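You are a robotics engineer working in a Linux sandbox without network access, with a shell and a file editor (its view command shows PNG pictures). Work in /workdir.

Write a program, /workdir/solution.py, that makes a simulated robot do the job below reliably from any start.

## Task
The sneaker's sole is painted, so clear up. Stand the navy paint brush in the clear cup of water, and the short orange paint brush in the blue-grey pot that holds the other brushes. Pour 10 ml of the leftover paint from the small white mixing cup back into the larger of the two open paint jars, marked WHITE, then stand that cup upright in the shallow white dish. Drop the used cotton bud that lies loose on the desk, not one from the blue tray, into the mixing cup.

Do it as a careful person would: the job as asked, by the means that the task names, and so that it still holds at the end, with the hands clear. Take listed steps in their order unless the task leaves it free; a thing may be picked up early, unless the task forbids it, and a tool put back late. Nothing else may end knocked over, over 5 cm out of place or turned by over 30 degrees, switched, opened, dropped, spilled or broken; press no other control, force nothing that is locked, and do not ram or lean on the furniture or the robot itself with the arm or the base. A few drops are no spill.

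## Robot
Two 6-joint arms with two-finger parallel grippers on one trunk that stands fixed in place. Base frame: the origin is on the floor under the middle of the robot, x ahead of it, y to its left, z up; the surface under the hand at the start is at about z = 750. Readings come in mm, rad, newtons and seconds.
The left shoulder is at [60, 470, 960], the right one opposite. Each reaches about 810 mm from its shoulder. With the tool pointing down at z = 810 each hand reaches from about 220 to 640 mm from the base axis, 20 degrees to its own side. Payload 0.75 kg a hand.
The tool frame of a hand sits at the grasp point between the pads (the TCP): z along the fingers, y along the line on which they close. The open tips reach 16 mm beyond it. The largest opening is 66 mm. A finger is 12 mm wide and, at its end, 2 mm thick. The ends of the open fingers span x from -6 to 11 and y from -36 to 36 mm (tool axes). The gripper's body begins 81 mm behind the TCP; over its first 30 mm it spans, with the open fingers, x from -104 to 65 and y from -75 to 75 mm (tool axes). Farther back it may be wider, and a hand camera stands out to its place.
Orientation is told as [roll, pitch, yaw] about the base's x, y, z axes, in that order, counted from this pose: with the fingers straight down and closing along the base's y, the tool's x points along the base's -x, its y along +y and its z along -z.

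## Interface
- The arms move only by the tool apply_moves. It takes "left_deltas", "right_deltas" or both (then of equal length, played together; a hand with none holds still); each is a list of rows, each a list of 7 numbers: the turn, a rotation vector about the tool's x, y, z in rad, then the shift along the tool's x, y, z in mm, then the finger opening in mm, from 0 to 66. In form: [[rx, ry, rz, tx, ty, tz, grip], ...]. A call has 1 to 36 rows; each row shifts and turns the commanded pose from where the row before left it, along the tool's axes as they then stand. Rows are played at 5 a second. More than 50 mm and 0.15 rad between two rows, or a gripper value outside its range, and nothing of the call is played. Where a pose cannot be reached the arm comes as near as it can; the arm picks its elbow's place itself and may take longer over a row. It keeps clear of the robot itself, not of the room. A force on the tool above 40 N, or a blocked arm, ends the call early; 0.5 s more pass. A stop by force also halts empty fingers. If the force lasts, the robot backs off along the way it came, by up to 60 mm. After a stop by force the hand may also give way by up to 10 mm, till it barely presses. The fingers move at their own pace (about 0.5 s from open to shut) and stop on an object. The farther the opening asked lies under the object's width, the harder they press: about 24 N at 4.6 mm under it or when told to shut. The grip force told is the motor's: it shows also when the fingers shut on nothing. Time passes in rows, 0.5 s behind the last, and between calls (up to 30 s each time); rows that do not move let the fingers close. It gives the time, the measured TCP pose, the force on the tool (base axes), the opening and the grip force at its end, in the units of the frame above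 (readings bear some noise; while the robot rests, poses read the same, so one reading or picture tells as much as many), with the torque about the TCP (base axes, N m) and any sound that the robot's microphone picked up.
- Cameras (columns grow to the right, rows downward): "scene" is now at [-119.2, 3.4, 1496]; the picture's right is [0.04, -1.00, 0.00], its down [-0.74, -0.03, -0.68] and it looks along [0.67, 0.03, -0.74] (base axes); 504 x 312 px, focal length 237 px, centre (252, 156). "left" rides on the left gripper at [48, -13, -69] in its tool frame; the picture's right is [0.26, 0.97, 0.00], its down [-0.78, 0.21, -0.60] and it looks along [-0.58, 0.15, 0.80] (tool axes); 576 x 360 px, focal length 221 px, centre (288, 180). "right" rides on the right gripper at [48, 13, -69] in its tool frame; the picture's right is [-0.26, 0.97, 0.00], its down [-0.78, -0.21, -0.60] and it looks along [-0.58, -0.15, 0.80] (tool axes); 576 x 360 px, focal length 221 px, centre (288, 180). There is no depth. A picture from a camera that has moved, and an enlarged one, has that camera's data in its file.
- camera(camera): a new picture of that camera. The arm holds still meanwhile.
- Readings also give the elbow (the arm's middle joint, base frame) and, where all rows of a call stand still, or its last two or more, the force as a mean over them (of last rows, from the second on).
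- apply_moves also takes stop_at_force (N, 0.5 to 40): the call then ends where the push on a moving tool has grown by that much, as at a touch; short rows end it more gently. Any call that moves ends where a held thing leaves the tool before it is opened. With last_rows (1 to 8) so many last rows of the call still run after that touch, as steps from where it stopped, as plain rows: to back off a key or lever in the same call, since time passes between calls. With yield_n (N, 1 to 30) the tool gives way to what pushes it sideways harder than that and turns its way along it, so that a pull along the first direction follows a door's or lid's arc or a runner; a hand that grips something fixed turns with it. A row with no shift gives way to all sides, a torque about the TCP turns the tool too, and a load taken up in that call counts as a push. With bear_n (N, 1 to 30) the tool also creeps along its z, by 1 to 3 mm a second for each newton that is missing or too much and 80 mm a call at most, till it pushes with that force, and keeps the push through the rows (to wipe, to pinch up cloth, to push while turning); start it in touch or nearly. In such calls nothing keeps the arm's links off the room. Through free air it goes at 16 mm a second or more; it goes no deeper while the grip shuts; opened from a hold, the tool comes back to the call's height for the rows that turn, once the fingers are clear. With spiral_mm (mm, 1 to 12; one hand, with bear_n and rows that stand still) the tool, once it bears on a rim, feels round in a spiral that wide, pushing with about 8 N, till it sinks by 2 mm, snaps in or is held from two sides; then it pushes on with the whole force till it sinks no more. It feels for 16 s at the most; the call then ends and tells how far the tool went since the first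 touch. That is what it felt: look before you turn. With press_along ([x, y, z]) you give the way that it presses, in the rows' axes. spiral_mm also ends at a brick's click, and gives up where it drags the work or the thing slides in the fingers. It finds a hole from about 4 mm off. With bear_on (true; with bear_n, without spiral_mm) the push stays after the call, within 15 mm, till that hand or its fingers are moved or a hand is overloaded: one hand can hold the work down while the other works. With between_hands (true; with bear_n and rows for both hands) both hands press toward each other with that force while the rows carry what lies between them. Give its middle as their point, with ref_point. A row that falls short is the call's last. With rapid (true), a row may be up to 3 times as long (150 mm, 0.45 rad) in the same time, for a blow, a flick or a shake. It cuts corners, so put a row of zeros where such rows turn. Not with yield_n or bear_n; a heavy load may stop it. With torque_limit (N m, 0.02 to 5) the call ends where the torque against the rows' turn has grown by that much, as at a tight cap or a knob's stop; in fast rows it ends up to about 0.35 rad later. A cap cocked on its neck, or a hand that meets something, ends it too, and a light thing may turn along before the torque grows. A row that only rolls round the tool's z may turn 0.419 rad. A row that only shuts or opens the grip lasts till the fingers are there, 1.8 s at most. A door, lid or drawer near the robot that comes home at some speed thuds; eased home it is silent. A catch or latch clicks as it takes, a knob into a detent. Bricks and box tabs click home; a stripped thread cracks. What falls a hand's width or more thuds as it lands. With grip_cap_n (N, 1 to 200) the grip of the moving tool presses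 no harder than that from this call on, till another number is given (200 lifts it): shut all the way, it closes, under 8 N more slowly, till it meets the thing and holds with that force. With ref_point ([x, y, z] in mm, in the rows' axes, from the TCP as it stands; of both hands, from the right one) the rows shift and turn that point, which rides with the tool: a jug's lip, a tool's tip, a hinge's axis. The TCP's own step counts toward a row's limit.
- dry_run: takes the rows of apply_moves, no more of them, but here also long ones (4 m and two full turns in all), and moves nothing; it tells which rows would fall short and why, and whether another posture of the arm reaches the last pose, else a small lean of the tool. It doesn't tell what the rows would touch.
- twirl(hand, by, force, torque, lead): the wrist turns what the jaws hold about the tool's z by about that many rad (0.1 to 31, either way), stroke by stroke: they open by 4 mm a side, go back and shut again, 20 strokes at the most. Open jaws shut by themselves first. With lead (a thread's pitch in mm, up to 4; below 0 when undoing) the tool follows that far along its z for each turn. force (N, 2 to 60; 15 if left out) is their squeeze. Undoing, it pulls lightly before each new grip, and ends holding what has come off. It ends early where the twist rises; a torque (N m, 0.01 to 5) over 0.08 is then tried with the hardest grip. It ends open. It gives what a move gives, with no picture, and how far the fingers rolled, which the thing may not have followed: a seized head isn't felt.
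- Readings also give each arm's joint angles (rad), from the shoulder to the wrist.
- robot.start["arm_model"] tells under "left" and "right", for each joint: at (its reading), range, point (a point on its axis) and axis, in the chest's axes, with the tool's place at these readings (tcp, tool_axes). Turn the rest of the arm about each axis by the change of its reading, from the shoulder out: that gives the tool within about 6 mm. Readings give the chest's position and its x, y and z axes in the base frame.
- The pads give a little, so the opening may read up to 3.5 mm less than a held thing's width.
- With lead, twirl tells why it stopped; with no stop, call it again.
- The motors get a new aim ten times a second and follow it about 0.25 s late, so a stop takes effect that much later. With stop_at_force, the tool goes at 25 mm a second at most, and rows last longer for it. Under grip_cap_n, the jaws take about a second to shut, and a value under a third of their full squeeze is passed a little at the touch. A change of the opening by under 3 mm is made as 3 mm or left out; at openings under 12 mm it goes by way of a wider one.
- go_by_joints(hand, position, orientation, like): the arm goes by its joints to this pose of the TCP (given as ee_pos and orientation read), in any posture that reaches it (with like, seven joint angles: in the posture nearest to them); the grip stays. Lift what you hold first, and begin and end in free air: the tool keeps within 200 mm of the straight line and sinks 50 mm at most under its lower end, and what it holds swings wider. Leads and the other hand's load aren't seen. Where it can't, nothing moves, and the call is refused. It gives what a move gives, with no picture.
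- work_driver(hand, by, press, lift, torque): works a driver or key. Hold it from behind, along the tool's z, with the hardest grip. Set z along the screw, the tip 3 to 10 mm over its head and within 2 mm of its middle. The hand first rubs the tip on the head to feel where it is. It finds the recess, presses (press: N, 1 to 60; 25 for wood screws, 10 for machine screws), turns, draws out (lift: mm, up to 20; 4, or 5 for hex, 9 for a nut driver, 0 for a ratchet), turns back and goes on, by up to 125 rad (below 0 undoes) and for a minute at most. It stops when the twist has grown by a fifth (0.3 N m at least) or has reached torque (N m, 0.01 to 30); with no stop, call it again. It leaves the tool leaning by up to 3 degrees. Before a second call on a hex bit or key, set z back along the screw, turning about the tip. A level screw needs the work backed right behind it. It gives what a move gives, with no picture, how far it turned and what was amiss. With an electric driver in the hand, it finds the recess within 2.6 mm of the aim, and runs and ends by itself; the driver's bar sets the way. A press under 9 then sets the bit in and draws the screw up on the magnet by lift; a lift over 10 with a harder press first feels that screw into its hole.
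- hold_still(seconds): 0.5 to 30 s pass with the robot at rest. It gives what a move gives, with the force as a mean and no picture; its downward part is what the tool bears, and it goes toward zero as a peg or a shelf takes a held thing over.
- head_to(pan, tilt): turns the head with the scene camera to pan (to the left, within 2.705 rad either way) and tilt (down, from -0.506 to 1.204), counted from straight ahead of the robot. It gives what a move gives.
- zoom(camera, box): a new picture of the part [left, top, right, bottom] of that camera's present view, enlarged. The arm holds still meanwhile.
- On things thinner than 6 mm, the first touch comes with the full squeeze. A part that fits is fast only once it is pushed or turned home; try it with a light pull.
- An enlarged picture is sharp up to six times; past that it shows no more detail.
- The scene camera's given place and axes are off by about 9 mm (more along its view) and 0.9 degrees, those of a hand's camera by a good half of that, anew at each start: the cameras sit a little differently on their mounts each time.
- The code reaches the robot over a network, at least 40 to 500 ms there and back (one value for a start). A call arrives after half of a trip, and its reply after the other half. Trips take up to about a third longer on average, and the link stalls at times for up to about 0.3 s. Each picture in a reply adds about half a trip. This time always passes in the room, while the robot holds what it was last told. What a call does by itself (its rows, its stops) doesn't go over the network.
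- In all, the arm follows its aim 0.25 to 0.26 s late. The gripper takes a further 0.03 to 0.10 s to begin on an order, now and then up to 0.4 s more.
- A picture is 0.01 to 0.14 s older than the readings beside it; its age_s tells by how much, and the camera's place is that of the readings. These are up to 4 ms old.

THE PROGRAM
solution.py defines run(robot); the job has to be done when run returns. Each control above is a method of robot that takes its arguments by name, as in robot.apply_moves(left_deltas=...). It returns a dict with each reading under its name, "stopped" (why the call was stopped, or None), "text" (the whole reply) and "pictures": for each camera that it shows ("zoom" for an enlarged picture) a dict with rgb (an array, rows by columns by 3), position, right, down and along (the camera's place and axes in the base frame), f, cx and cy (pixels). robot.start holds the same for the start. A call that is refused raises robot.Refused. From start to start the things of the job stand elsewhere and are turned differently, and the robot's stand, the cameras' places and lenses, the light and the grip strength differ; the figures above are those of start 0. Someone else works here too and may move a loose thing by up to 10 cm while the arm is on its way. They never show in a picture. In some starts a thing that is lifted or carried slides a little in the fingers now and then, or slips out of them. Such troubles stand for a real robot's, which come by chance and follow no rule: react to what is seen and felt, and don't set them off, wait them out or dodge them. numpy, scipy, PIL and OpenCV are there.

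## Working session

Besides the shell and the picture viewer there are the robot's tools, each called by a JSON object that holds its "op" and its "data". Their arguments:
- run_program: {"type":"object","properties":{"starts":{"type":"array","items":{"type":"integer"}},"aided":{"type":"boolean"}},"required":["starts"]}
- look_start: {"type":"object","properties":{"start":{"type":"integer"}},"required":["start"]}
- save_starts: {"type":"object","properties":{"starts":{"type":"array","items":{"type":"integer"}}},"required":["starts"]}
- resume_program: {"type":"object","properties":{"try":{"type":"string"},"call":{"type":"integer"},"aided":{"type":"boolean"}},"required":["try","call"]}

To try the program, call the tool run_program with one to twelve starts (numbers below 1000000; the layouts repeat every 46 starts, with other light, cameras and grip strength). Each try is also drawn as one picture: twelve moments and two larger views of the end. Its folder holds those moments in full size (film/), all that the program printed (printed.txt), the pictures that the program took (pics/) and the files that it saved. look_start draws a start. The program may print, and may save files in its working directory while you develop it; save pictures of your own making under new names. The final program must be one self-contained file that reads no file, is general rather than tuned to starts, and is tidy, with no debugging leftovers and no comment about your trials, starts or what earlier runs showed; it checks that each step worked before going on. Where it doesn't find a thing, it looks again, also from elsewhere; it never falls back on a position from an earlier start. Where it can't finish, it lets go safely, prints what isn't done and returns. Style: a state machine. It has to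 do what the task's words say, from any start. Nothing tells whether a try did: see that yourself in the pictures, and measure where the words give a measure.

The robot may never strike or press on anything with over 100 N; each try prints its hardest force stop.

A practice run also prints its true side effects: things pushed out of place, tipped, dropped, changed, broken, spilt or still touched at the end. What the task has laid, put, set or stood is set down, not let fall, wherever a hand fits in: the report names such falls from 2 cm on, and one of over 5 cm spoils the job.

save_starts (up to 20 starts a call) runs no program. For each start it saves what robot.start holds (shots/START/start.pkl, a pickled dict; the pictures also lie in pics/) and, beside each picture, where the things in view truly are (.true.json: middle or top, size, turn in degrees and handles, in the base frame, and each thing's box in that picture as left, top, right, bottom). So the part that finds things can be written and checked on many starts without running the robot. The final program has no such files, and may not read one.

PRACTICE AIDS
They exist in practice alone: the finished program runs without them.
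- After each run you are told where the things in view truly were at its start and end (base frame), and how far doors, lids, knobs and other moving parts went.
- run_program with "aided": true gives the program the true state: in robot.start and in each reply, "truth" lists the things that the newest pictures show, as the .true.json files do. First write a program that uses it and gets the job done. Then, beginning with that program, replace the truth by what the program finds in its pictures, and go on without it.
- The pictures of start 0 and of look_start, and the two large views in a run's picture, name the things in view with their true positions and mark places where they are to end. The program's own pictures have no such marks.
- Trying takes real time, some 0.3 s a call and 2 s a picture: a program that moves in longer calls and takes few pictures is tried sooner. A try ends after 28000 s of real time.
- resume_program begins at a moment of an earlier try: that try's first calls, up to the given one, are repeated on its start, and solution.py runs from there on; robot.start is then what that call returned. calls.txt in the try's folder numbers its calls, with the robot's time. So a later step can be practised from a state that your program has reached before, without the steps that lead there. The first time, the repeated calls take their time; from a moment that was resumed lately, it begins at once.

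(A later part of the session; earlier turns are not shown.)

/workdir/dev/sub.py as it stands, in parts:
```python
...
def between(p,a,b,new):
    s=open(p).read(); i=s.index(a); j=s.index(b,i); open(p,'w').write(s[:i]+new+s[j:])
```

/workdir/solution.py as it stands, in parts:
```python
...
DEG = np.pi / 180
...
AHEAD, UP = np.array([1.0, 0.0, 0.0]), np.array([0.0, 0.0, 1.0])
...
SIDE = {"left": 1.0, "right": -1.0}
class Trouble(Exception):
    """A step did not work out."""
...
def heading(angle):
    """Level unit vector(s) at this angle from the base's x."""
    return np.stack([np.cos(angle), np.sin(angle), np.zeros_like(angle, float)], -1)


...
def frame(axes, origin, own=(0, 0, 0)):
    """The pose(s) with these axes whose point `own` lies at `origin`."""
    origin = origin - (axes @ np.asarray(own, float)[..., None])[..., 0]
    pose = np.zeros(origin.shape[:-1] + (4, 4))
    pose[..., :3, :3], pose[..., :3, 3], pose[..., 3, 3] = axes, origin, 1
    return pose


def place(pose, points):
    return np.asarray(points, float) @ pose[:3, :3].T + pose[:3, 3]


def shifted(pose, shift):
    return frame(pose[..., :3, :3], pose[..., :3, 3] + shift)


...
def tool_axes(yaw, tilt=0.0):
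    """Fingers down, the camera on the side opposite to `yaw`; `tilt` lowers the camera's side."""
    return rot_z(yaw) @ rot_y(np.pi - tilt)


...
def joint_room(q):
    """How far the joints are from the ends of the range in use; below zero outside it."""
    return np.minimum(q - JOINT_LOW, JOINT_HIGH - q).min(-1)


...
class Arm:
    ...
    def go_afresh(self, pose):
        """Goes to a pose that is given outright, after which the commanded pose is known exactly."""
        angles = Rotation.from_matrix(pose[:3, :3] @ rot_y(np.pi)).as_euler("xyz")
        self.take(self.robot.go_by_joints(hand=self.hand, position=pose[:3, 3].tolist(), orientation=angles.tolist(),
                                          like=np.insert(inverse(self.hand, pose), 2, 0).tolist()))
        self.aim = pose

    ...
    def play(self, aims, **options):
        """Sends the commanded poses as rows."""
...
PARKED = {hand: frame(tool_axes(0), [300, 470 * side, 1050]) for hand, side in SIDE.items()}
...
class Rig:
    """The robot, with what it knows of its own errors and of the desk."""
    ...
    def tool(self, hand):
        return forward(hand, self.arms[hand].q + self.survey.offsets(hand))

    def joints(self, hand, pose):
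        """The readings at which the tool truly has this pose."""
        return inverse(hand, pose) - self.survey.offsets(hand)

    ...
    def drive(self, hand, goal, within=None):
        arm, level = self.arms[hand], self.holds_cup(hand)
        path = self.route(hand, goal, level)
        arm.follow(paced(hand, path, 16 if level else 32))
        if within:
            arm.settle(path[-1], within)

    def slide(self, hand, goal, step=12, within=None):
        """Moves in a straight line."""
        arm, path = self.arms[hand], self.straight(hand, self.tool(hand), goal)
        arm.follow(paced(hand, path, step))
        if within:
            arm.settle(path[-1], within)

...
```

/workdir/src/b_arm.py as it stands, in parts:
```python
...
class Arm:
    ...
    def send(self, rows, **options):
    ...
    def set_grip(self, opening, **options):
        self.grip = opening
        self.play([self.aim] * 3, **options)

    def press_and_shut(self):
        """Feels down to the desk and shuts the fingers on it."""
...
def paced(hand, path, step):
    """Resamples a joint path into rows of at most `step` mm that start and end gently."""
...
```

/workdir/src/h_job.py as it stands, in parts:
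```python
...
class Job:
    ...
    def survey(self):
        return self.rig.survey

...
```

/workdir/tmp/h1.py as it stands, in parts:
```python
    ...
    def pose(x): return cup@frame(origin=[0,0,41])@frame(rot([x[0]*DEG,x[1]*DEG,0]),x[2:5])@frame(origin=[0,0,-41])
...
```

{"op": "resume_program", "data": {"try": "014_start5", "call": 204, "aided": true}}

```text
start 5: the program crashed; ended at 965 s after 358 calls; force stops 16, the hardest at 56 N; side effects: rinse cup was pushed out of place; picture: runs/016_start5/film.png
truly, at the start (base frame, mm): navy paint brush middle [371.0, -282.0, 753.0], turned -1.0 degrees; rinsing cup middle [488.0, -12.0, 793.0], turned 92.0 degrees; short orange paint brush middle [372.0, -69.0, 753.0], turned 85.0 degrees; brush pot middle [505.0, -225.0, 800.0], turned 180.0 degrees; mixing cup middle [252.0, 189.0, 773.0], turned -177.0 degrees; white paint jar middle [454.0, 267.0, 771.0], turned -124.0 degrees; white paint dish middle [360.0, 398.0, 764.0], turned 71.0 degrees; cotton bud middle [466.0, 126.0, 752.0], turned -107.0 degrees; red paint brush middle [485.0, -232.0, 838.0], turned 179.0 degrees; yellow paint brush middle [484.0, -219.0, 837.0], turned -178.0 degrees; wax dauber middle [492.0, -142.0, 785.0], turned 180.0 degrees; yellow jar cap middle [484.0, 346.0, 789.0], turned -90.0 degrees; yellow paint jar middle [484.0, 346.0, 771.0], turned -90.0 degrees; black jar cap middle [486.0, 422.0, 789.0], turned -90.0 degrees; red jar cap middle [547.0, 366.0, 789.0], turned -90.0 degrees
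truly, at the end (base frame, mm): 
truly, parts that move: right desk drawer slides from 0 (shut) to 220 (open) mm: 0 at the start, 0 to 0 on the way, 0 at the end
Traceback (most recent call last):
  File "solution.py", line 1531, in run
    c,by=bud(); skew=(yaw-by+np.pi/2)%np.pi-np.pi/2; spot=np.r_[c[:2],750]+14*heading(yaw-skew)*-1
         ~~~^^
  File "solution.py", line 1526, in bud
    t=[t for t in robot.hold_still(seconds=.5)['truth'] if t['name']=='cotton bud'][0]; return np.array(t['centre'],float)+[-2,2.6,0],t['yaw']*DEG
      ~~~~~~~~~~~~~~~~~~~~~~~~~~~~~~~~~~~~~~~~~~~~~~~~~~~~~~~~~~~~~~~~~~~~~~~~~~~~~^^^
IndexError: list index out of range
```

```bash
cd /workdir && cat runs/016_start5/dbg.txt | cut -c1-190
```

```text
S0 tilt 30 skew -9 toe 4.6 > 3.0 2.9 Fz 17.2 xy [ 1.9 -0.6] STOP n row 1 (left hand): the force on the tool passed its limit  up 4.0 [-13.6   0.5   8.6] d -1
S1 tilt 30 skew 56 toe 6.1 > 2.5 2.3 Fz 20.7 xy [ 5.8 -4.7] STOP n row 9 (left hand): the force on the tool passed its limit  up 0.0 [-8.3 -3.1 30. ] d 23
S2 tilt 20 skew 75 toe 7.9 > 1.9 1.8 Fz 21.4 xy [ 1.8 -4.6] w6 48.6 STOP n row 3 (left hand): the force on the tool passed its limit  up 0.0 [-207.5  -67.3   98.2] d -52
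S0 tilt 45 skew 68 toe 6.8 > 3.7 3.6 Fz 16.6 xy [2.6 1. ] STOP n row 1 (left hand): the force on the tool passed its limit  up 0.0 [-0.5 -1.3 27.8] d 44
S1 tilt 0 skew -86 STOP  STOP2 
S2 tilt 10 skew 34 STOP  STOP2 
S0 tilt 40 skew 84 STOP n row 5 (left hand): the force on the tool passed its limit  up 0.0 [  4.6 -14.1  15. ] d 84
S1 tilt 20 skew 24 STOP n row 4 (left hand): the force on the tool passed its limit  STOP2 n row 5 (left hand): the force on the tool passed its limit 
S2 tilt 50 skew 74 toe 7.0 > 2.6 2.2 Fz 12.5 xy [ 3.1 -4.4] w6 14.8 | 7.1 w 0.0 up 0.0 [ -3.4 -15.   21.8] d 60
S0 tilt 30 skew 0 STOP  STOP2 
S1 tilt -20 skew 60 STOP  STOP2 
S2 tilt -30 skew 10 STOP  STOP2 
S1 tilt 30 skew -16 STOP  STOP2 
S2 tilt 30 skew 40 STOP  STOP2 
S0 tilt 20 skew -90 STOP  STOP2 
S1 tilt 45 skew 30 STOP  up 4.0 [-20.   -1.9  15.1] d 0
S2 tilt 0 skew 49 toe 6.7 > 1.4 1.4 Fz 25.4 xy [-1.7 -1.4] w6 32.8 STOP n row 2 (left hand): the force on the tool passed its limit  up 3.6 [-19.4  -0.7  -1.1] d -1
S0 tilt 10 skew -61 toe 5.0 > 3.6 3.4 Fz 20.0 xy [ 2.2 -3.1] | 5.9 w 0.0 up 0.0 [-3.6  6.3 22.8] d -52
S1 tilt 40 skew -3 toe 7.5 > 2.5 2.2 Fz 29.6 xy [ 0.  -4.8] STOP n row 1 (left hand): the force on the tool passed its limit  up 4.0 [-9.1 -1.1  8.6] d -1
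S2 tilt 20 skew -61 toe 6.4 > 1.3 1.3 Fz 29.4 xy [1.2 0.5] w6 47.5 STOP n row 2 (left hand): the force on the tool passed its limit  up 3.6 [-8.4  7.7  0.8] d 0
S0 tilt 50 skew 50 STOP  STOP2 
S1 tilt 30 skew -10 STOP  STOP2 n row 29 (left hand): the force on the tool passed its limit
S2 tilt -20 skew 50 toe 6.7 > 1.0 0.9 Fz 17.2 xy [ 0.8 -2.6] w6 37.8 | 2.4 w 7.6 up 0.0 [-14.4  -4.6  -3.9] d 20
S0 tilt -30 skew -30 toe 8.2 > 0.7 0.6 Fz 17.5 xy [ 1.  -2.9] STOP n row 1 (left hand): the force on the tool passed its limit  up 4.0 [-10.7   0.   -8.7] d 1
S2 tilt 30 skew -25 toe 9.9 > 2.4 2.4 Fz 29.8 xy [0.5 1.6] w6 20.5 | 2.4 w 5.8 up 3.6 [-13.3   0.3   7.5] d 0
S0 tilt 30 skew 56 toe 6.7 STOP n row 6 (left hand): the force on the tool passed its limit  up 3.6 [-11.4  -0.6   7.2] d 3
S1 tilt 20 skew 52 toe 7.1 > 1.3 1.3 Fz 30.4 xy [-0.5  0.9] STOP n row 1 (left hand): the force on the tool passed its limit  up 0.0 [-0.6 -6.5 26.2] d 33
S2 tilt 45 skew -26 toe 7.8 STOP n row 6 (left hand): the force on the tool passed its limit  up 4.0 [-6.8  4.6 12. ] d -1
```

```bash
cd /workdir && cat > dev/x1.py <<'EOF'

np.set_printoptions(precision=1,suppress=True,linewidth=200)
def run(robot):
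    LOG=open('dbg.txt','w')
    offs=dict(left=np.array([-0.02337, -0.01293, 0.01101, 0.03767, 0.02326, -0.05098]),right=np.array([0.00624, 0.00719, -0.00162, -0.00595, -0.00924, -0.00076]))
    rig=Rig(robot); rig.survey.offsets=lambda hand: offs[hand]
    for h in SIDE:
      arm=rig.arms[h]; arm.grip=24.; s=SIDE[h]
      arm.go_afresh(shifted(arm.pose,80*UP if s>0 else 0*UP))
      def toe(): return place(rig.tool(h),[[x,y*arm.width/2,16] for x in(-5.5,8.3) for y in(-1,1)])[:,2].min()-750
      for x,y,yaw,tilt in [(350,130,-50,30),(350,100,-80,0),(330,0,-60,45),(300,60,-20,20),(300,150,-90,-20),(350,-60,-60,40)] if s>0 else [(340,-280,0,30),(340,-200,80,0),(350,-20,60,45),(330,-350,20,-20),(300,0,40,20),(350,70,60,40)]:
        tp=[1.4+6.9*np.sign(tilt),0,16]; low=frame(tool_axes(yaw*DEG,tilt*DEG),np.array([x,y,750.]),tp); o=f'{h[0]} {tilt}:'
        if joint_room(rig.joints(h,low))<.05: print(o,'room',file=LOG); continue
        try:
            arm.grip=24.; rig.slide(h,shifted(low,60*UP),25); rig.slide(h,shifted(low,26*UP),within=2.5); rig.slide(h,shifted(low,14*UP),6); Z=[toe()]; F=[arm.force[2]]
            for _ in range(16):
                arm.play([shifted(arm.aim,-2*UP)]); Z.append(toe()); F.append(arm.force[2])
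                if len(Z)>3 and Z[-3]-Z[-1]<.8 and Z[-1]<5: break
            o+=f' z{Z[0]:.1f} '+' '.join('%.1f'%d for d in -np.diff(Z))+f' z{Z[-1]:.1f}\n     F '+' '.join('%.0f'%f for f in F); Z=[toe()]; F=[]
            for _ in range(14):
                arm.play([shifted(arm.aim,2*UP)]); Z.append(toe()); F.append(arm.force[2])
                if Z[-1]-Z[0]>2: break
            o+=' | back '+' '.join('%.1f(%.0f)'%(z-Z[0],f) for z,f in zip(Z[1:],F))
            rig.slide(h,shifted(low,60*UP),25)
        except Trouble as e: o+=' STOP '+str(e)[:95]
        print(o,file=LOG,flush=True)
      rig.slide(h,shifted(rig.tool(h),150*UP),30); arm.go_afresh(PARKED[h])
EOF
cat src/[a-g]_*.py dev/x1.py > solution.py
```

```text
(no output)
```

{"op": "resume_program", "data": {"try": "014_start5", "call": 204}}

```text
start 5: the program ran to its end; ended at 546 s after 188 calls; force stops 0; side effects: brush wide was pushed out of place; picture: runs/017_start5/film.png
truly, at the start (base frame, mm): navy paint brush middle [371.0, -282.0, 753.0], turned -1.0 degrees; rinsing cup middle [488.0, -12.0, 793.0], turned 92.0 degrees; short orange paint brush middle [372.0, -69.0, 753.0], turned 85.0 degrees; brush pot middle [505.0, -225.0, 800.0], turned 180.0 degrees; mixing cup middle [252.0, 189.0, 773.0], turned -177.0 degrees; white paint jar middle [454.0, 267.0, 771.0], turned -124.0 degrees; white paint dish middle [360.0, 398.0, 764.0], turned 71.0 degrees; cotton bud middle [466.0, 126.0, 752.0], turned -107.0 degrees; red paint brush middle [485.0, -232.0, 838.0], turned 179.0 degrees; yellow paint brush middle [484.0, -219.0, 837.0], turned -178.0 degrees; wax dauber middle [492.0, -142.0, 785.0], turned 180.0 degrees; yellow jar cap middle [484.0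, 346.0, 789.0], turned -90.0 degrees; yellow paint jar middle [484.0, 346.0, 771.0], turned -90.0 degrees; black jar cap middle [486.0, 422.0, 789.0], turned -90.0 degrees; red jar cap middle [547.0, 366.0, 789.0], turned -90.0 degrees
truly, at the end (base frame, mm): navy paint brush middle [519.0, -11.0, 842.0], turned -178.0 degrees; rinsing cup middle [488.0, -12.0, 793.0], turned 92.0 degrees; brush pot middle [505.0, -225.0, 800.0], turned 180.0 degrees; mixing cup middle [359.0, 395.0, 780.0], turned 31.0 degrees; white paint jar middle [454.0, 267.0, 771.0], turned -124.0 degrees; white paint dish middle [360.0, 398.0, 764.0], turned 71.0 degrees; cotton bud middle [466.0, 126.0, 752.0], turned -107.0 degrees; black jar cap middle [486.0, 422.0, 789.0], turned -90.0 degrees; yellow jar cap middle [484.0, 346.0, 789.0], turned -90.0 degrees; black paint jar middle [486.0, 422.0, 771.0], turned -90.0 degrees; yellow paint jar middle [484.0, 346.0, 771.0], turned -90.0 degrees; yellow paint brush middle [495.0, -243.0, 837.0], turned -127.0 degrees; red jar cap middle [547.0, 366.0, 789.0], turned -90.0 degrees; sponge middle [520.0, 630.0, 766.0]; kitchen scale middle [590.0, -550.0, 759.0], turned -90.0 degrees; green jar cap middle [610.0, 378.0, 789.0], turned -90.0 degrees
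truly, parts that move: kitchen scale tare button slides from 0 (shut) to 2 (open) mm: -0 at the start, -0 to -0 on the way, -0 at the end
```

```bash
cd /workdir && cat runs/017_start5/dbg.txt | cut -c1-220
```

```text
l 30: room
l 0: z15.4 1.4 1.3 3.2 1.7 2.5 2.1 1.6 0.1 0.0 z1.6
     F 4 5 6 4 5 5 4 4 9 12 | back -0.1(12) -0.1(10) 0.0(6) 0.0(5) 0.1(-0) -0.0(-0) 0.1(-3) 0.0(-4) 0.0(-5) 0.1(-6) 0.4(-8) 0.3(-9) 1.9(-9) 3.1(-9)
l 45: room
l 20: z15.2 1.1 3.1 1.2 2.5 2.2 2.6 1.0 -0.0 0.0 z1.5
     F 7 6 6 7 6 5 6 10 11 15 | back -0.0(14) 0.0(11) 0.0(7) 0.1(3) 0.1(1) 0.1(-2) 0.1(-4) -0.1(-5) -0.2(-7) -0.4(-8) 0.0(-10) 1.0(-9) 3.6(-9)
l -20: z14.6 1.5 2.1 2.6 1.7 1.9 2.9 1.4 0.0 0.0 z0.6
     F 5 5 5 6 4 6 5 6 10 14 | back 0.0(13) 0.0(9) 0.0(4) 0.2(2) 0.3(-0) 0.5(-1) 0.6(-2) 0.8(-4) 1.5(-6) 1.8(-7) 2.3(-8)
l 40: room
r 30: z12.2 0.9 2.0 2.4 1.2 2.3 1.6 2.0 1.9 0.1 0.0 z-2.4
     F 6 6 7 6 7 6 7 7 9 15 24 | back -0.1(20) 0.0(13) -0.1(6) -0.0(-1) 0.2(-5) 0.0(-7) 0.3(-9) 2.9(-9)
r 0: z12.6 2.7 1.7 1.4 2.4 1.5 1.8 2.8 1.0 0.0 0.1 z-2.7
     F 5 5 6 6 6 7 7 6 11 15 20 | back 0.0(16) 0.0(13) -0.0(9) 0.1(4) 0.1(-2) 0.3(-2) 0.3(-4) 0.0(-6) 0.3(-8) 0.5(-10) 1.8(-10) 3.7(-10)
r 45: room
r -20: z12.7 1.2 2.0 2.4 2.2 1.3 2.4 2.1 0.8 1.4 -0.0 0.1 z-3.2
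     F 5 5 5 6 5 6 6 6 6 10 13 20 | back -0.0(15) -0.0(14) 0.1(6) 0.1(1) 0.3(-1) 0.7(-4) 1.3(-6) 1.9(-9) 3.0(-10)
r 20: z14.7 1.5 1.8 1.4 2.3 2.2 2.1 2.5 1.9 2.0 0.7 0.0 z-3.7
     F 5 7 6 6 5 5 6 5 5 5 10 13 | back 0.0(10) 0.0(7) 0.0(4) 0.1(1) 0.1(0) 0.1(-3) 0.3(-4) 0.3(-4) 0.1(-6) 0.3(-6) 0.3(-6) 0.2(-9) 0.4(-9) 1.3(-9)
r 40: room
```

```bash
cd /workdir && cat > tmp/e1.py <<'EOF'
from sub import *
between('/workdir/src/b_arm.py','    def press_and_shut(self):','def paced(','''    def touch_down(self):
        """Sinks in small steps till the readings stop following, then takes the pressure off without lifting."""
        pressed = 0.0
        for _ in range(12):
            height = self.pose[2, 3]
            self.play([shifted(self.aim, -2 * UP)])
            sunk = height - self.pose[2, 3]
            pressed += 2 - sunk
            if sunk < 0.4:
                return self.play([shifted(self.aim, (max(pressed, 2) + 3) * UP)])
        raise Trouble(f"the {self.hand} hand does not meet the desk")


''')
EOF
./py tmp/e1.py; cat dev/sub.py; tail -32 src/b_arm.py | head -20
cat > dev/x1.py <<'EOF'

np.set_printoptions(precision=1,suppress=True,linewidth=200)
def run(robot):
    h='left'; LOG=open('dbg.txt','w'); rng=np.random.default_rng(1)
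    off=np.array([-0.02337, -0.01293, 0.01101, 0.03767, 0.02326, -0.05098])
    rig=Rig(robot); rig.survey.offsets=lambda hand: off; arm=rig.arms[h]; arm.grip=24.
    arm.go_afresh(shifted(arm.pose,25*UP))
    def bud():
        t=[t for t in robot.hold_still(seconds=.5)['truth'] if t['name']=='cotton bud'][0]; return np.array(t['centre'],float)+[-2,2.6,0],t['yaw']*DEG
    def toe(): return place(rig.tool(h),[[x,y*arm.width/2,16] for x in(-5.5,8.3) for y in(-1,1)])[:,2].min()-750
    HOME=np.array([370.,90,750])
    for rep in range(42):
        S=rep%3; c,by=bud()
        for n in range(999):
            skew=rng.choice([-60,-50,-40,40,50,60] if n<500 else [-20,0,20])*DEG*(rep>0); yaw=by+skew+rng.choice([0,np.pi]); tilt=rng.choice([-30,-20,-10,0,10,20,30,40,45,50] if rep else [30])*DEG
            spot=np.r_[c[:2],750]-14*heading(yaw-skew); tp=[1.4+6.9*np.sign(tilt),0,16]; low=frame(tool_axes(yaw,tilt),spot,tp); home=frame(low[:3,:3],HOME,tp)
            if min(joint_room(rig.joints(h,shifted(p,z*UP))) for p in(low,home) for z in(0,60))>.1 and abs(rig.joints(h,low)-arm.q).max()<2: break
        o=f'S{S} tilt {tilt/DEG:.0f} skew {skew/DEG:.0f}'; W=float(24+10*abs(np.tan(skew)))
        try:
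            arm.grip=W; rig.drive(h,shifted(low,45*UP),3); rig.slide(h,shifted(low,22*UP),within=2.5); rig.slide(h,shifted(low,7*UP),6); o+=f' toe {toe():.1f}'
            arm.touch_down()
            o+=f' > {toe():.1f} Fz {arm.force[2]} xy {(place(rig.tool(h),tp)-spot)[:2]}'
            if S==0: arm.set_grip(0.,grip_cap_n=200)
            if S==1: arm.grip=0.; arm.send([[0.]*6+[float(w)] for w in [*np.arange(W-4,0,-4),0,0,0]],grip_cap_n=200)
            if S==2: arm.set_grip(0.,grip_cap_n=6); o+=f' w6 {arm.width}'; arm.set_grip(0.,grip_cap_n=200)
            o+=f' | {toe():.1f} w {arm.width}'
        except Trouble as e: o+=' STOP '+str(e)[:95]; arm.set_grip(0.)
        try:
            rig.slide(h,shifted(low,25*UP),8); c,by=bud(); o+=f' up {arm.width} {place(np.linalg.inv(rig.tool(h)),c)-tp} d {((yaw-by+np.pi/2)%np.pi-np.pi/2)/DEG:.0f}'
            rig.slide(h,shifted(home,25*UP),20,within=3)
            rig.slide(h,shifted(home,6*UP),5); arm.set_grip(24.); rig.slide(h,shifted(home,45*UP),12)
        except Trouble as e: o+=' STOP2 '+str(e)[:95]; arm.set_grip(24.)
        print(o,file=LOG,flush=True)
EOF
cat src/[a-g]_*.py dev/x1.py > solution.py
```

```text
def sub(p,*pairs):
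    s=open(p).read()
    for a,b in pairs:
        assert s.count(a)==1,(p,a,s.count(a))
        s=s.replace(a,b)
    open(p,'w').write(s)
def between(p,a,b,new):
    s=open(p).read(); i=s.index(a); j=s.index(b,i); open(p,'w').write(s[:i]+new+s[j:])
                return
            self.follow([q])

    def set_grip(self, opening, **options):
        self.grip = opening
        self.play([self.aim] * 3, **options)

    def touch_down(self):
        """Sinks in small steps till the readings stop following, then takes the pressure off without lifting."""
        pressed = 0.0
        for _ in range(12):
            height = self.pose[2, 3]
            self.play([shifted(self.aim, -2 * UP)])
            sunk = height - self.pose[2, 3]
            pressed += 2 - sunk
            if sunk < 0.4:
                return self.play([shifted(self.aim, (max(pressed, 2) + 3) * UP)])
        raise Trouble(f"the {self.hand} hand does not meet the desk")
```

{"op": "resume_program", "data": {"try": "014_start5", "call": 204, "aided": true}}

```text
start 5: the program ran to its end; ended at 1382 s after 697 calls; force stops 0; side effects: none; picture: runs/018_start5/film.png
truly, at the start (base frame, mm): navy paint brush middle [371.0, -282.0, 753.0], turned -1.0 degrees; rinsing cup middle [488.0, -12.0, 793.0], turned 92.0 degrees; short orange paint brush middle [372.0, -69.0, 753.0], turned 85.0 degrees; brush pot middle [505.0, -225.0, 800.0], turned 180.0 degrees; mixing cup middle [252.0, 189.0, 773.0], turned -177.0 degrees; white paint jar middle [454.0, 267.0, 771.0], turned -124.0 degrees; white paint dish middle [360.0, 398.0, 764.0], turned 71.0 degrees; cotton bud middle [466.0, 126.0, 752.0], turned -107.0 degrees; red paint brush middle [485.0, -232.0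, 838.0], turned 179.0 degrees; yellow paint brush middle [484.0, -219.0, 837.0], turned -178.0 degrees; wax dauber middle [492.0, -142.0, 785.0], turned 180.0 degrees; yellow jar cap middle [484.0, 346.0, 789.0], turned -90.0 degrees; yellow paint jar middle [484.0, 346.0, 771.0], turned -90.0 degrees; black jar cap middle [486.0, 422.0, 789.0], turned -90.0 degrees; red jar cap middle [547.0, 366.0, 789.0], turned -90.0 degrees
truly, at the end (base frame, mm): rinsing cup middle [498.0, -10.0, 793.0], turned 91.0 degrees; brush pot middle [505.0, -225.0, 800.0], turned 180.0 degrees; mixing cup middle [359.0, 395.0, 780.0], turned 31.0 degrees; white paint jar middle [454.0, 267.0, 771.0], turned -124.0 degrees; white paint dish middle [360.0, 398.0, 764.0], turned 71.0 degrees; cotton bud middle [386.0, 68.0, 752.0], turned 128.0 degrees; folded cleaning cloth middle [555.0, 210.0, 753.0], its own corners [[617.0, 280.0, 751.0], [610.0, 280.0, 753.0], [611.0, 276.0, 754.0], [615.0, 273.0, 756.0]], 27% lying open; wax dauber middle [492.0, -142.0, 785.0], turned 180.0 degrees; yellow jar cap middle [484.0, 346.0, 789.0], turned -90.0 degrees; yellow paint jar middle [484.0, 346.0, 771.0], turned -90.0 degrees; yellow paint brush middle [484.0, -219.0, 837.0], turned -178.0 degrees; black jar cap middle [486.0, 422.0, 789.0], turned -90.0 degrees; black paint jar middle [486.0, 422.0, 771.0], turned -90.0 degrees; paper tissue middle [727.0, 37.0, 757.0], its own corners [[839.0, 69.0, 761.0], [702.0, 113.0, 769.0], [606.0, -20.0, 750.0], [760.0, -17.0, 750.0]], 100% lying open; open wax tin middle [590.0, -195.0, 760.0], turned 180.0 degrees; grey insole middle [682.0, -77.0, 752.0], turned 3.0 degrees
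```

```bash
cd /workdir && cat runs/018_start5/dbg.txt | cut -c1-220
```

```text
S0 tilt 30 skew -0 toe 4.5 > 3.4 Fz 2.3 xy [-0.8  0.6] | 3.4 w 3.6 up 3.6 [-12.5   0.8   7.9] d 0
S1 tilt 10 skew 50 toe 7.4 > 1.8 Fz 4.1 xy [-0.1 -0.7] | 1.6 w 4.0 up 3.6 [-14.   -0.6   1.5] d 0
S2 tilt 0 skew 50 toe 7.1 > 1.6 Fz 2.9 xy [-1.3 -0.6] w6 4.3 | 1.5 w 4.0 up 3.6 [-17.   -0.5  -1.3] d 0
S0 tilt 10 skew -60 toe 5.2 > 1.7 Fz 3.8 xy [-0.8  3.7] | 1.7 w 3.6 up 3.6 [-23.1  -0.5   1.5] d 0
S1 tilt 20 skew 60 toe 5.9 > 1.9 Fz 4.1 xy [0.2 0.8] | 6.5 w 0.0 up 0.0 [-3.  -6.  24.4] d 44
S2 tilt 20 skew 50 toe 7.7 > 2.0 Fz 4.1 xy [-0.5  0. ] w6 10.1 | 4.3 w 4.3 STOP2 the left arm was stopped: stopped in row 3 (left hand): the held thing left the tool; the comma
S0 tilt 40 skew 60 toe 5.6 > 2.4 Fz 2.3 xy [-1.4  0.4] | 5.2 w 0.0 up 0.0 [11.3 -4.8 33.3] d 52
S1 tilt 30 skew 50 toe 7.6 > 2.0 Fz 4.4 xy [-0.2  3.4] | 6.5 w 0.0 up 0.0 [ 1.1 -5.4 25.8] d 43
S2 tilt 10 skew -40 toe 6.5 > 1.7 Fz 2.8 xy [1.9 0.6] w6 4.3 | 1.7 w 4.0 up 3.6 [-9.6 -1.1 -1.1] d 0
S0 tilt 10 skew 60 toe 6.9 > 1.9 Fz 3.8 xy [-1.2  0.1] | 1.7 w 3.6 up 3.6 [-22.1  -2.   -0.5] d 0
S1 tilt 10 skew -60 toe 7.3 > 3.6 Fz 1.9 xy [0.1 1. ] | 3.3 w 4.0 up 4.0 [-18.8  -0.7   2.9] d 0
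S2 tilt 10 skew 60 toe 7.8 > 1.7 Fz 4.8 xy [-2.7  0.2] w6 4.3 | 1.7 w 4.0 up 3.6 [-18.1  -1.1   1.3] d 0
S0 tilt -20 skew -40 toe 13.0 > 12.4 Fz 8.1 xy [ 4.3 -3.6] | 12.0 w 0.0 up 0.0 [-19.    6.8  13.3] d -40
S1 tilt 30 skew 40 toe 5.9 > 2.6 Fz 2.5 xy [-1.1 -0.2] STOP the left arm was stopped: stopped in row 7 (left hand): the held thing left the tool; the comma up 4.0 [-14.6  -0.5   8.5] d 1
S2 tilt 0 skew 40 toe 5.1 > 2.0 Fz 2.5 xy [-0.6  2.2] w6 4.3 | 2.2 w 3.6 up 3.6 [-12.   -0.6  -0.8] d -1
S0 tilt -10 skew -50 toe 7.2 > 1.1 Fz 4.9 xy [1.2 0.1] | 1.2 w 4.0 up 3.6 [-30.1   0.8 -12.5] d -3
S1 tilt 45 skew -50 toe 8.5 > 2.8 Fz 3.5 xy [ 1.  -2.3] | 2.8 w 4.0 up 4.0 [-13.7  -1.9  10.1] d 1
S2 tilt -10 skew 40 toe 4.0 > 1.2 Fz 2.9 xy [-1.6  3.1] w6 4.3 | 1.5 w 3.6 up 3.6 [-18.7  -1.   -4.6] d 0
S0 tilt -10 skew -50 toe 7.1 > 1.6 Fz 4.5 xy [0.3 0.3] | 1.6 w 0.0 up 0.0 [-96.  -97.3   6.2] d 60
S1 tilt 45 skew 50 toe 5.3 > 4.7 Fz 0.6 xy [-1.8 -1.1] | 7.6 w 0.0 up 0.0 [ 6.8 -6.8 25.7] d 39
S2 tilt 30 skew 50 toe 6.2 > 2.3 Fz 4.0 xy [1.5 2.8] w6 10.8 | 6.9 w 0.0 up 0.0 [-2.5 -5.6 22.1] d 29
S0 tilt 45 skew 40 toe 6.8 > 2.8 Fz 2.1 xy [-1.6 -1.8] | 7.0 w 0.0 up 0.0 [  2.2 -12.8  22.1] d 33
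S1 tilt 20 skew 0 toe 7.3 > 2.1 Fz 4.8 xy [1.5 2. ] | 2.2 w 4.7 up 4.7 [-13.   -2.6   3.9] d 0
S2 tilt 20 skew -40 toe 6.6 > 1.7 Fz 4.2 xy [1.3 1.3] w6 10.4 | 3.8 w 0.0 up 0.0 [-8.5 11.1 24.7] d -11
S0 tilt 0 skew 60 toe 8.5 > 1.6 Fz 5.6 xy [-0.9  0.9] | 1.7 w 0.0 up 0.0 [-100.1   34.5   21.9] d 0
S1 tilt 0 skew -50 toe 6.3 > 2.4 Fz 4.2 xy [0.2 1.3] | 2.1 w 4.0 up 3.6 [-19.3  -0.4  -1.2] d 0
S2 tilt -10 skew 50 toe 6.9 > 1.5 Fz 3.7 xy [0.7 0.8] w6 4.3 | 1.4 w 4.3 up 4.3 [-30.8   2.1  -8.6] d -5
S0 tilt 10 skew -40 toe 7.0 > 2.0 Fz 4.8 xy [-2.6 -0.3] | 1.8 w 3.6 up 3.6 [-21.7  -0.8   1.3] d 0
S1 tilt 20 skew -60 toe 8.1 > 2.1 Fz 0.6 xy [ 1.6 -0.8] | 6.5 w 0.0 up 0.0 [-1.6  7.3 22.8] d -39
S2 tilt 45 skew -60 toe 6.5 > 3.1 Fz 2.9 xy [1.2 0.1] w6 12.6 | 7.7 w 0.0 up 0.0 [ 9.5 11.8 21.3] d -53
S0 tilt 10 skew 40 toe 5.3 > 2.4 Fz 3.2 xy [-3.2  1.2] | 2.2 w 4.0 up 4.0 [-14.4   0.9  -5.2] d 0
S1 tilt 10 skew 40 toe 7.1 > 1.9 Fz 5.9 xy [ 0.1 -0.1] | 2.1 w 4.0 up 4.0 [-14.5   0.9  -0.1] d -1
S2 tilt -10 skew 50 toe 4.9 > 1.2 Fz 2.8 xy [-1.7 -1.7] w6 4.3 | 1.3 w 4.0 up 4.0 [-11.6   0.6  -3.7] d 0
S0 tilt -10 skew -50 toe 6.6 > 3.7 Fz 1.4 xy [-0.2 -0.3] | 6.0 w 0.0 up 0.0 [-19.7  15.8  21.3] d -43
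S1 tilt 10 skew -60 toe 9.1 > 2.0 Fz 3.6 xy [2.5 0.9] | 2.2 w 4.3 up 4.3 [-21.7   0.6   2.5] d -1
S2 tilt 30 skew 60 toe 6.6 > 2.9 Fz 3.3 xy [-0.4  1.8] w6 14.8 | 7.3 w 0.0 up 0.0 [ 4.3 -7.5 23.9] d 47
S0 tilt -20 skew 50 toe 5.9 > 1.1 Fz 3.0 xy [-2.7  0. ] | 5.6 w 0.0 up 0.0 [-19.6  -8.   17.7] d 31
S1 tilt 0 skew 60 toe 5.5 > 1.7 Fz 4.1 xy [-0.2  0.9] | 2.0 w 3.6 up 3.6 [-21.2   0.8  -1.2] d 0
S2 tilt 0 skew -60 toe 6.7 > 1.7 Fz 3.7 xy [-1.3 -0.7] w6 4.3 | 1.8 w 4.0 up 3.6 [-14.    1.4  -1.8] d 0
S0 tilt -10 skew -50 toe 6.7 > 3.5 Fz 3.3 xy [-1.  -0.6] | 5.8 w 0.0 up 0.0 [-10.6  15.   20.8] d -47
S1 tilt -10 skew 40 toe 7.5 > 1.3 Fz 2.7 xy [-1.8  0.5] | 1.4 w 4.0 up 4.0 [-13.1   1.3  -5.4] d 0
S2 tilt 0 skew 60 toe 6.5 > 1.8 Fz 3.7 xy [ 0.9 -0.2] w6 4.3 | 1.8 w 3.6 up 3.6 [-19.8  -0.6  -1.2] d -1
```

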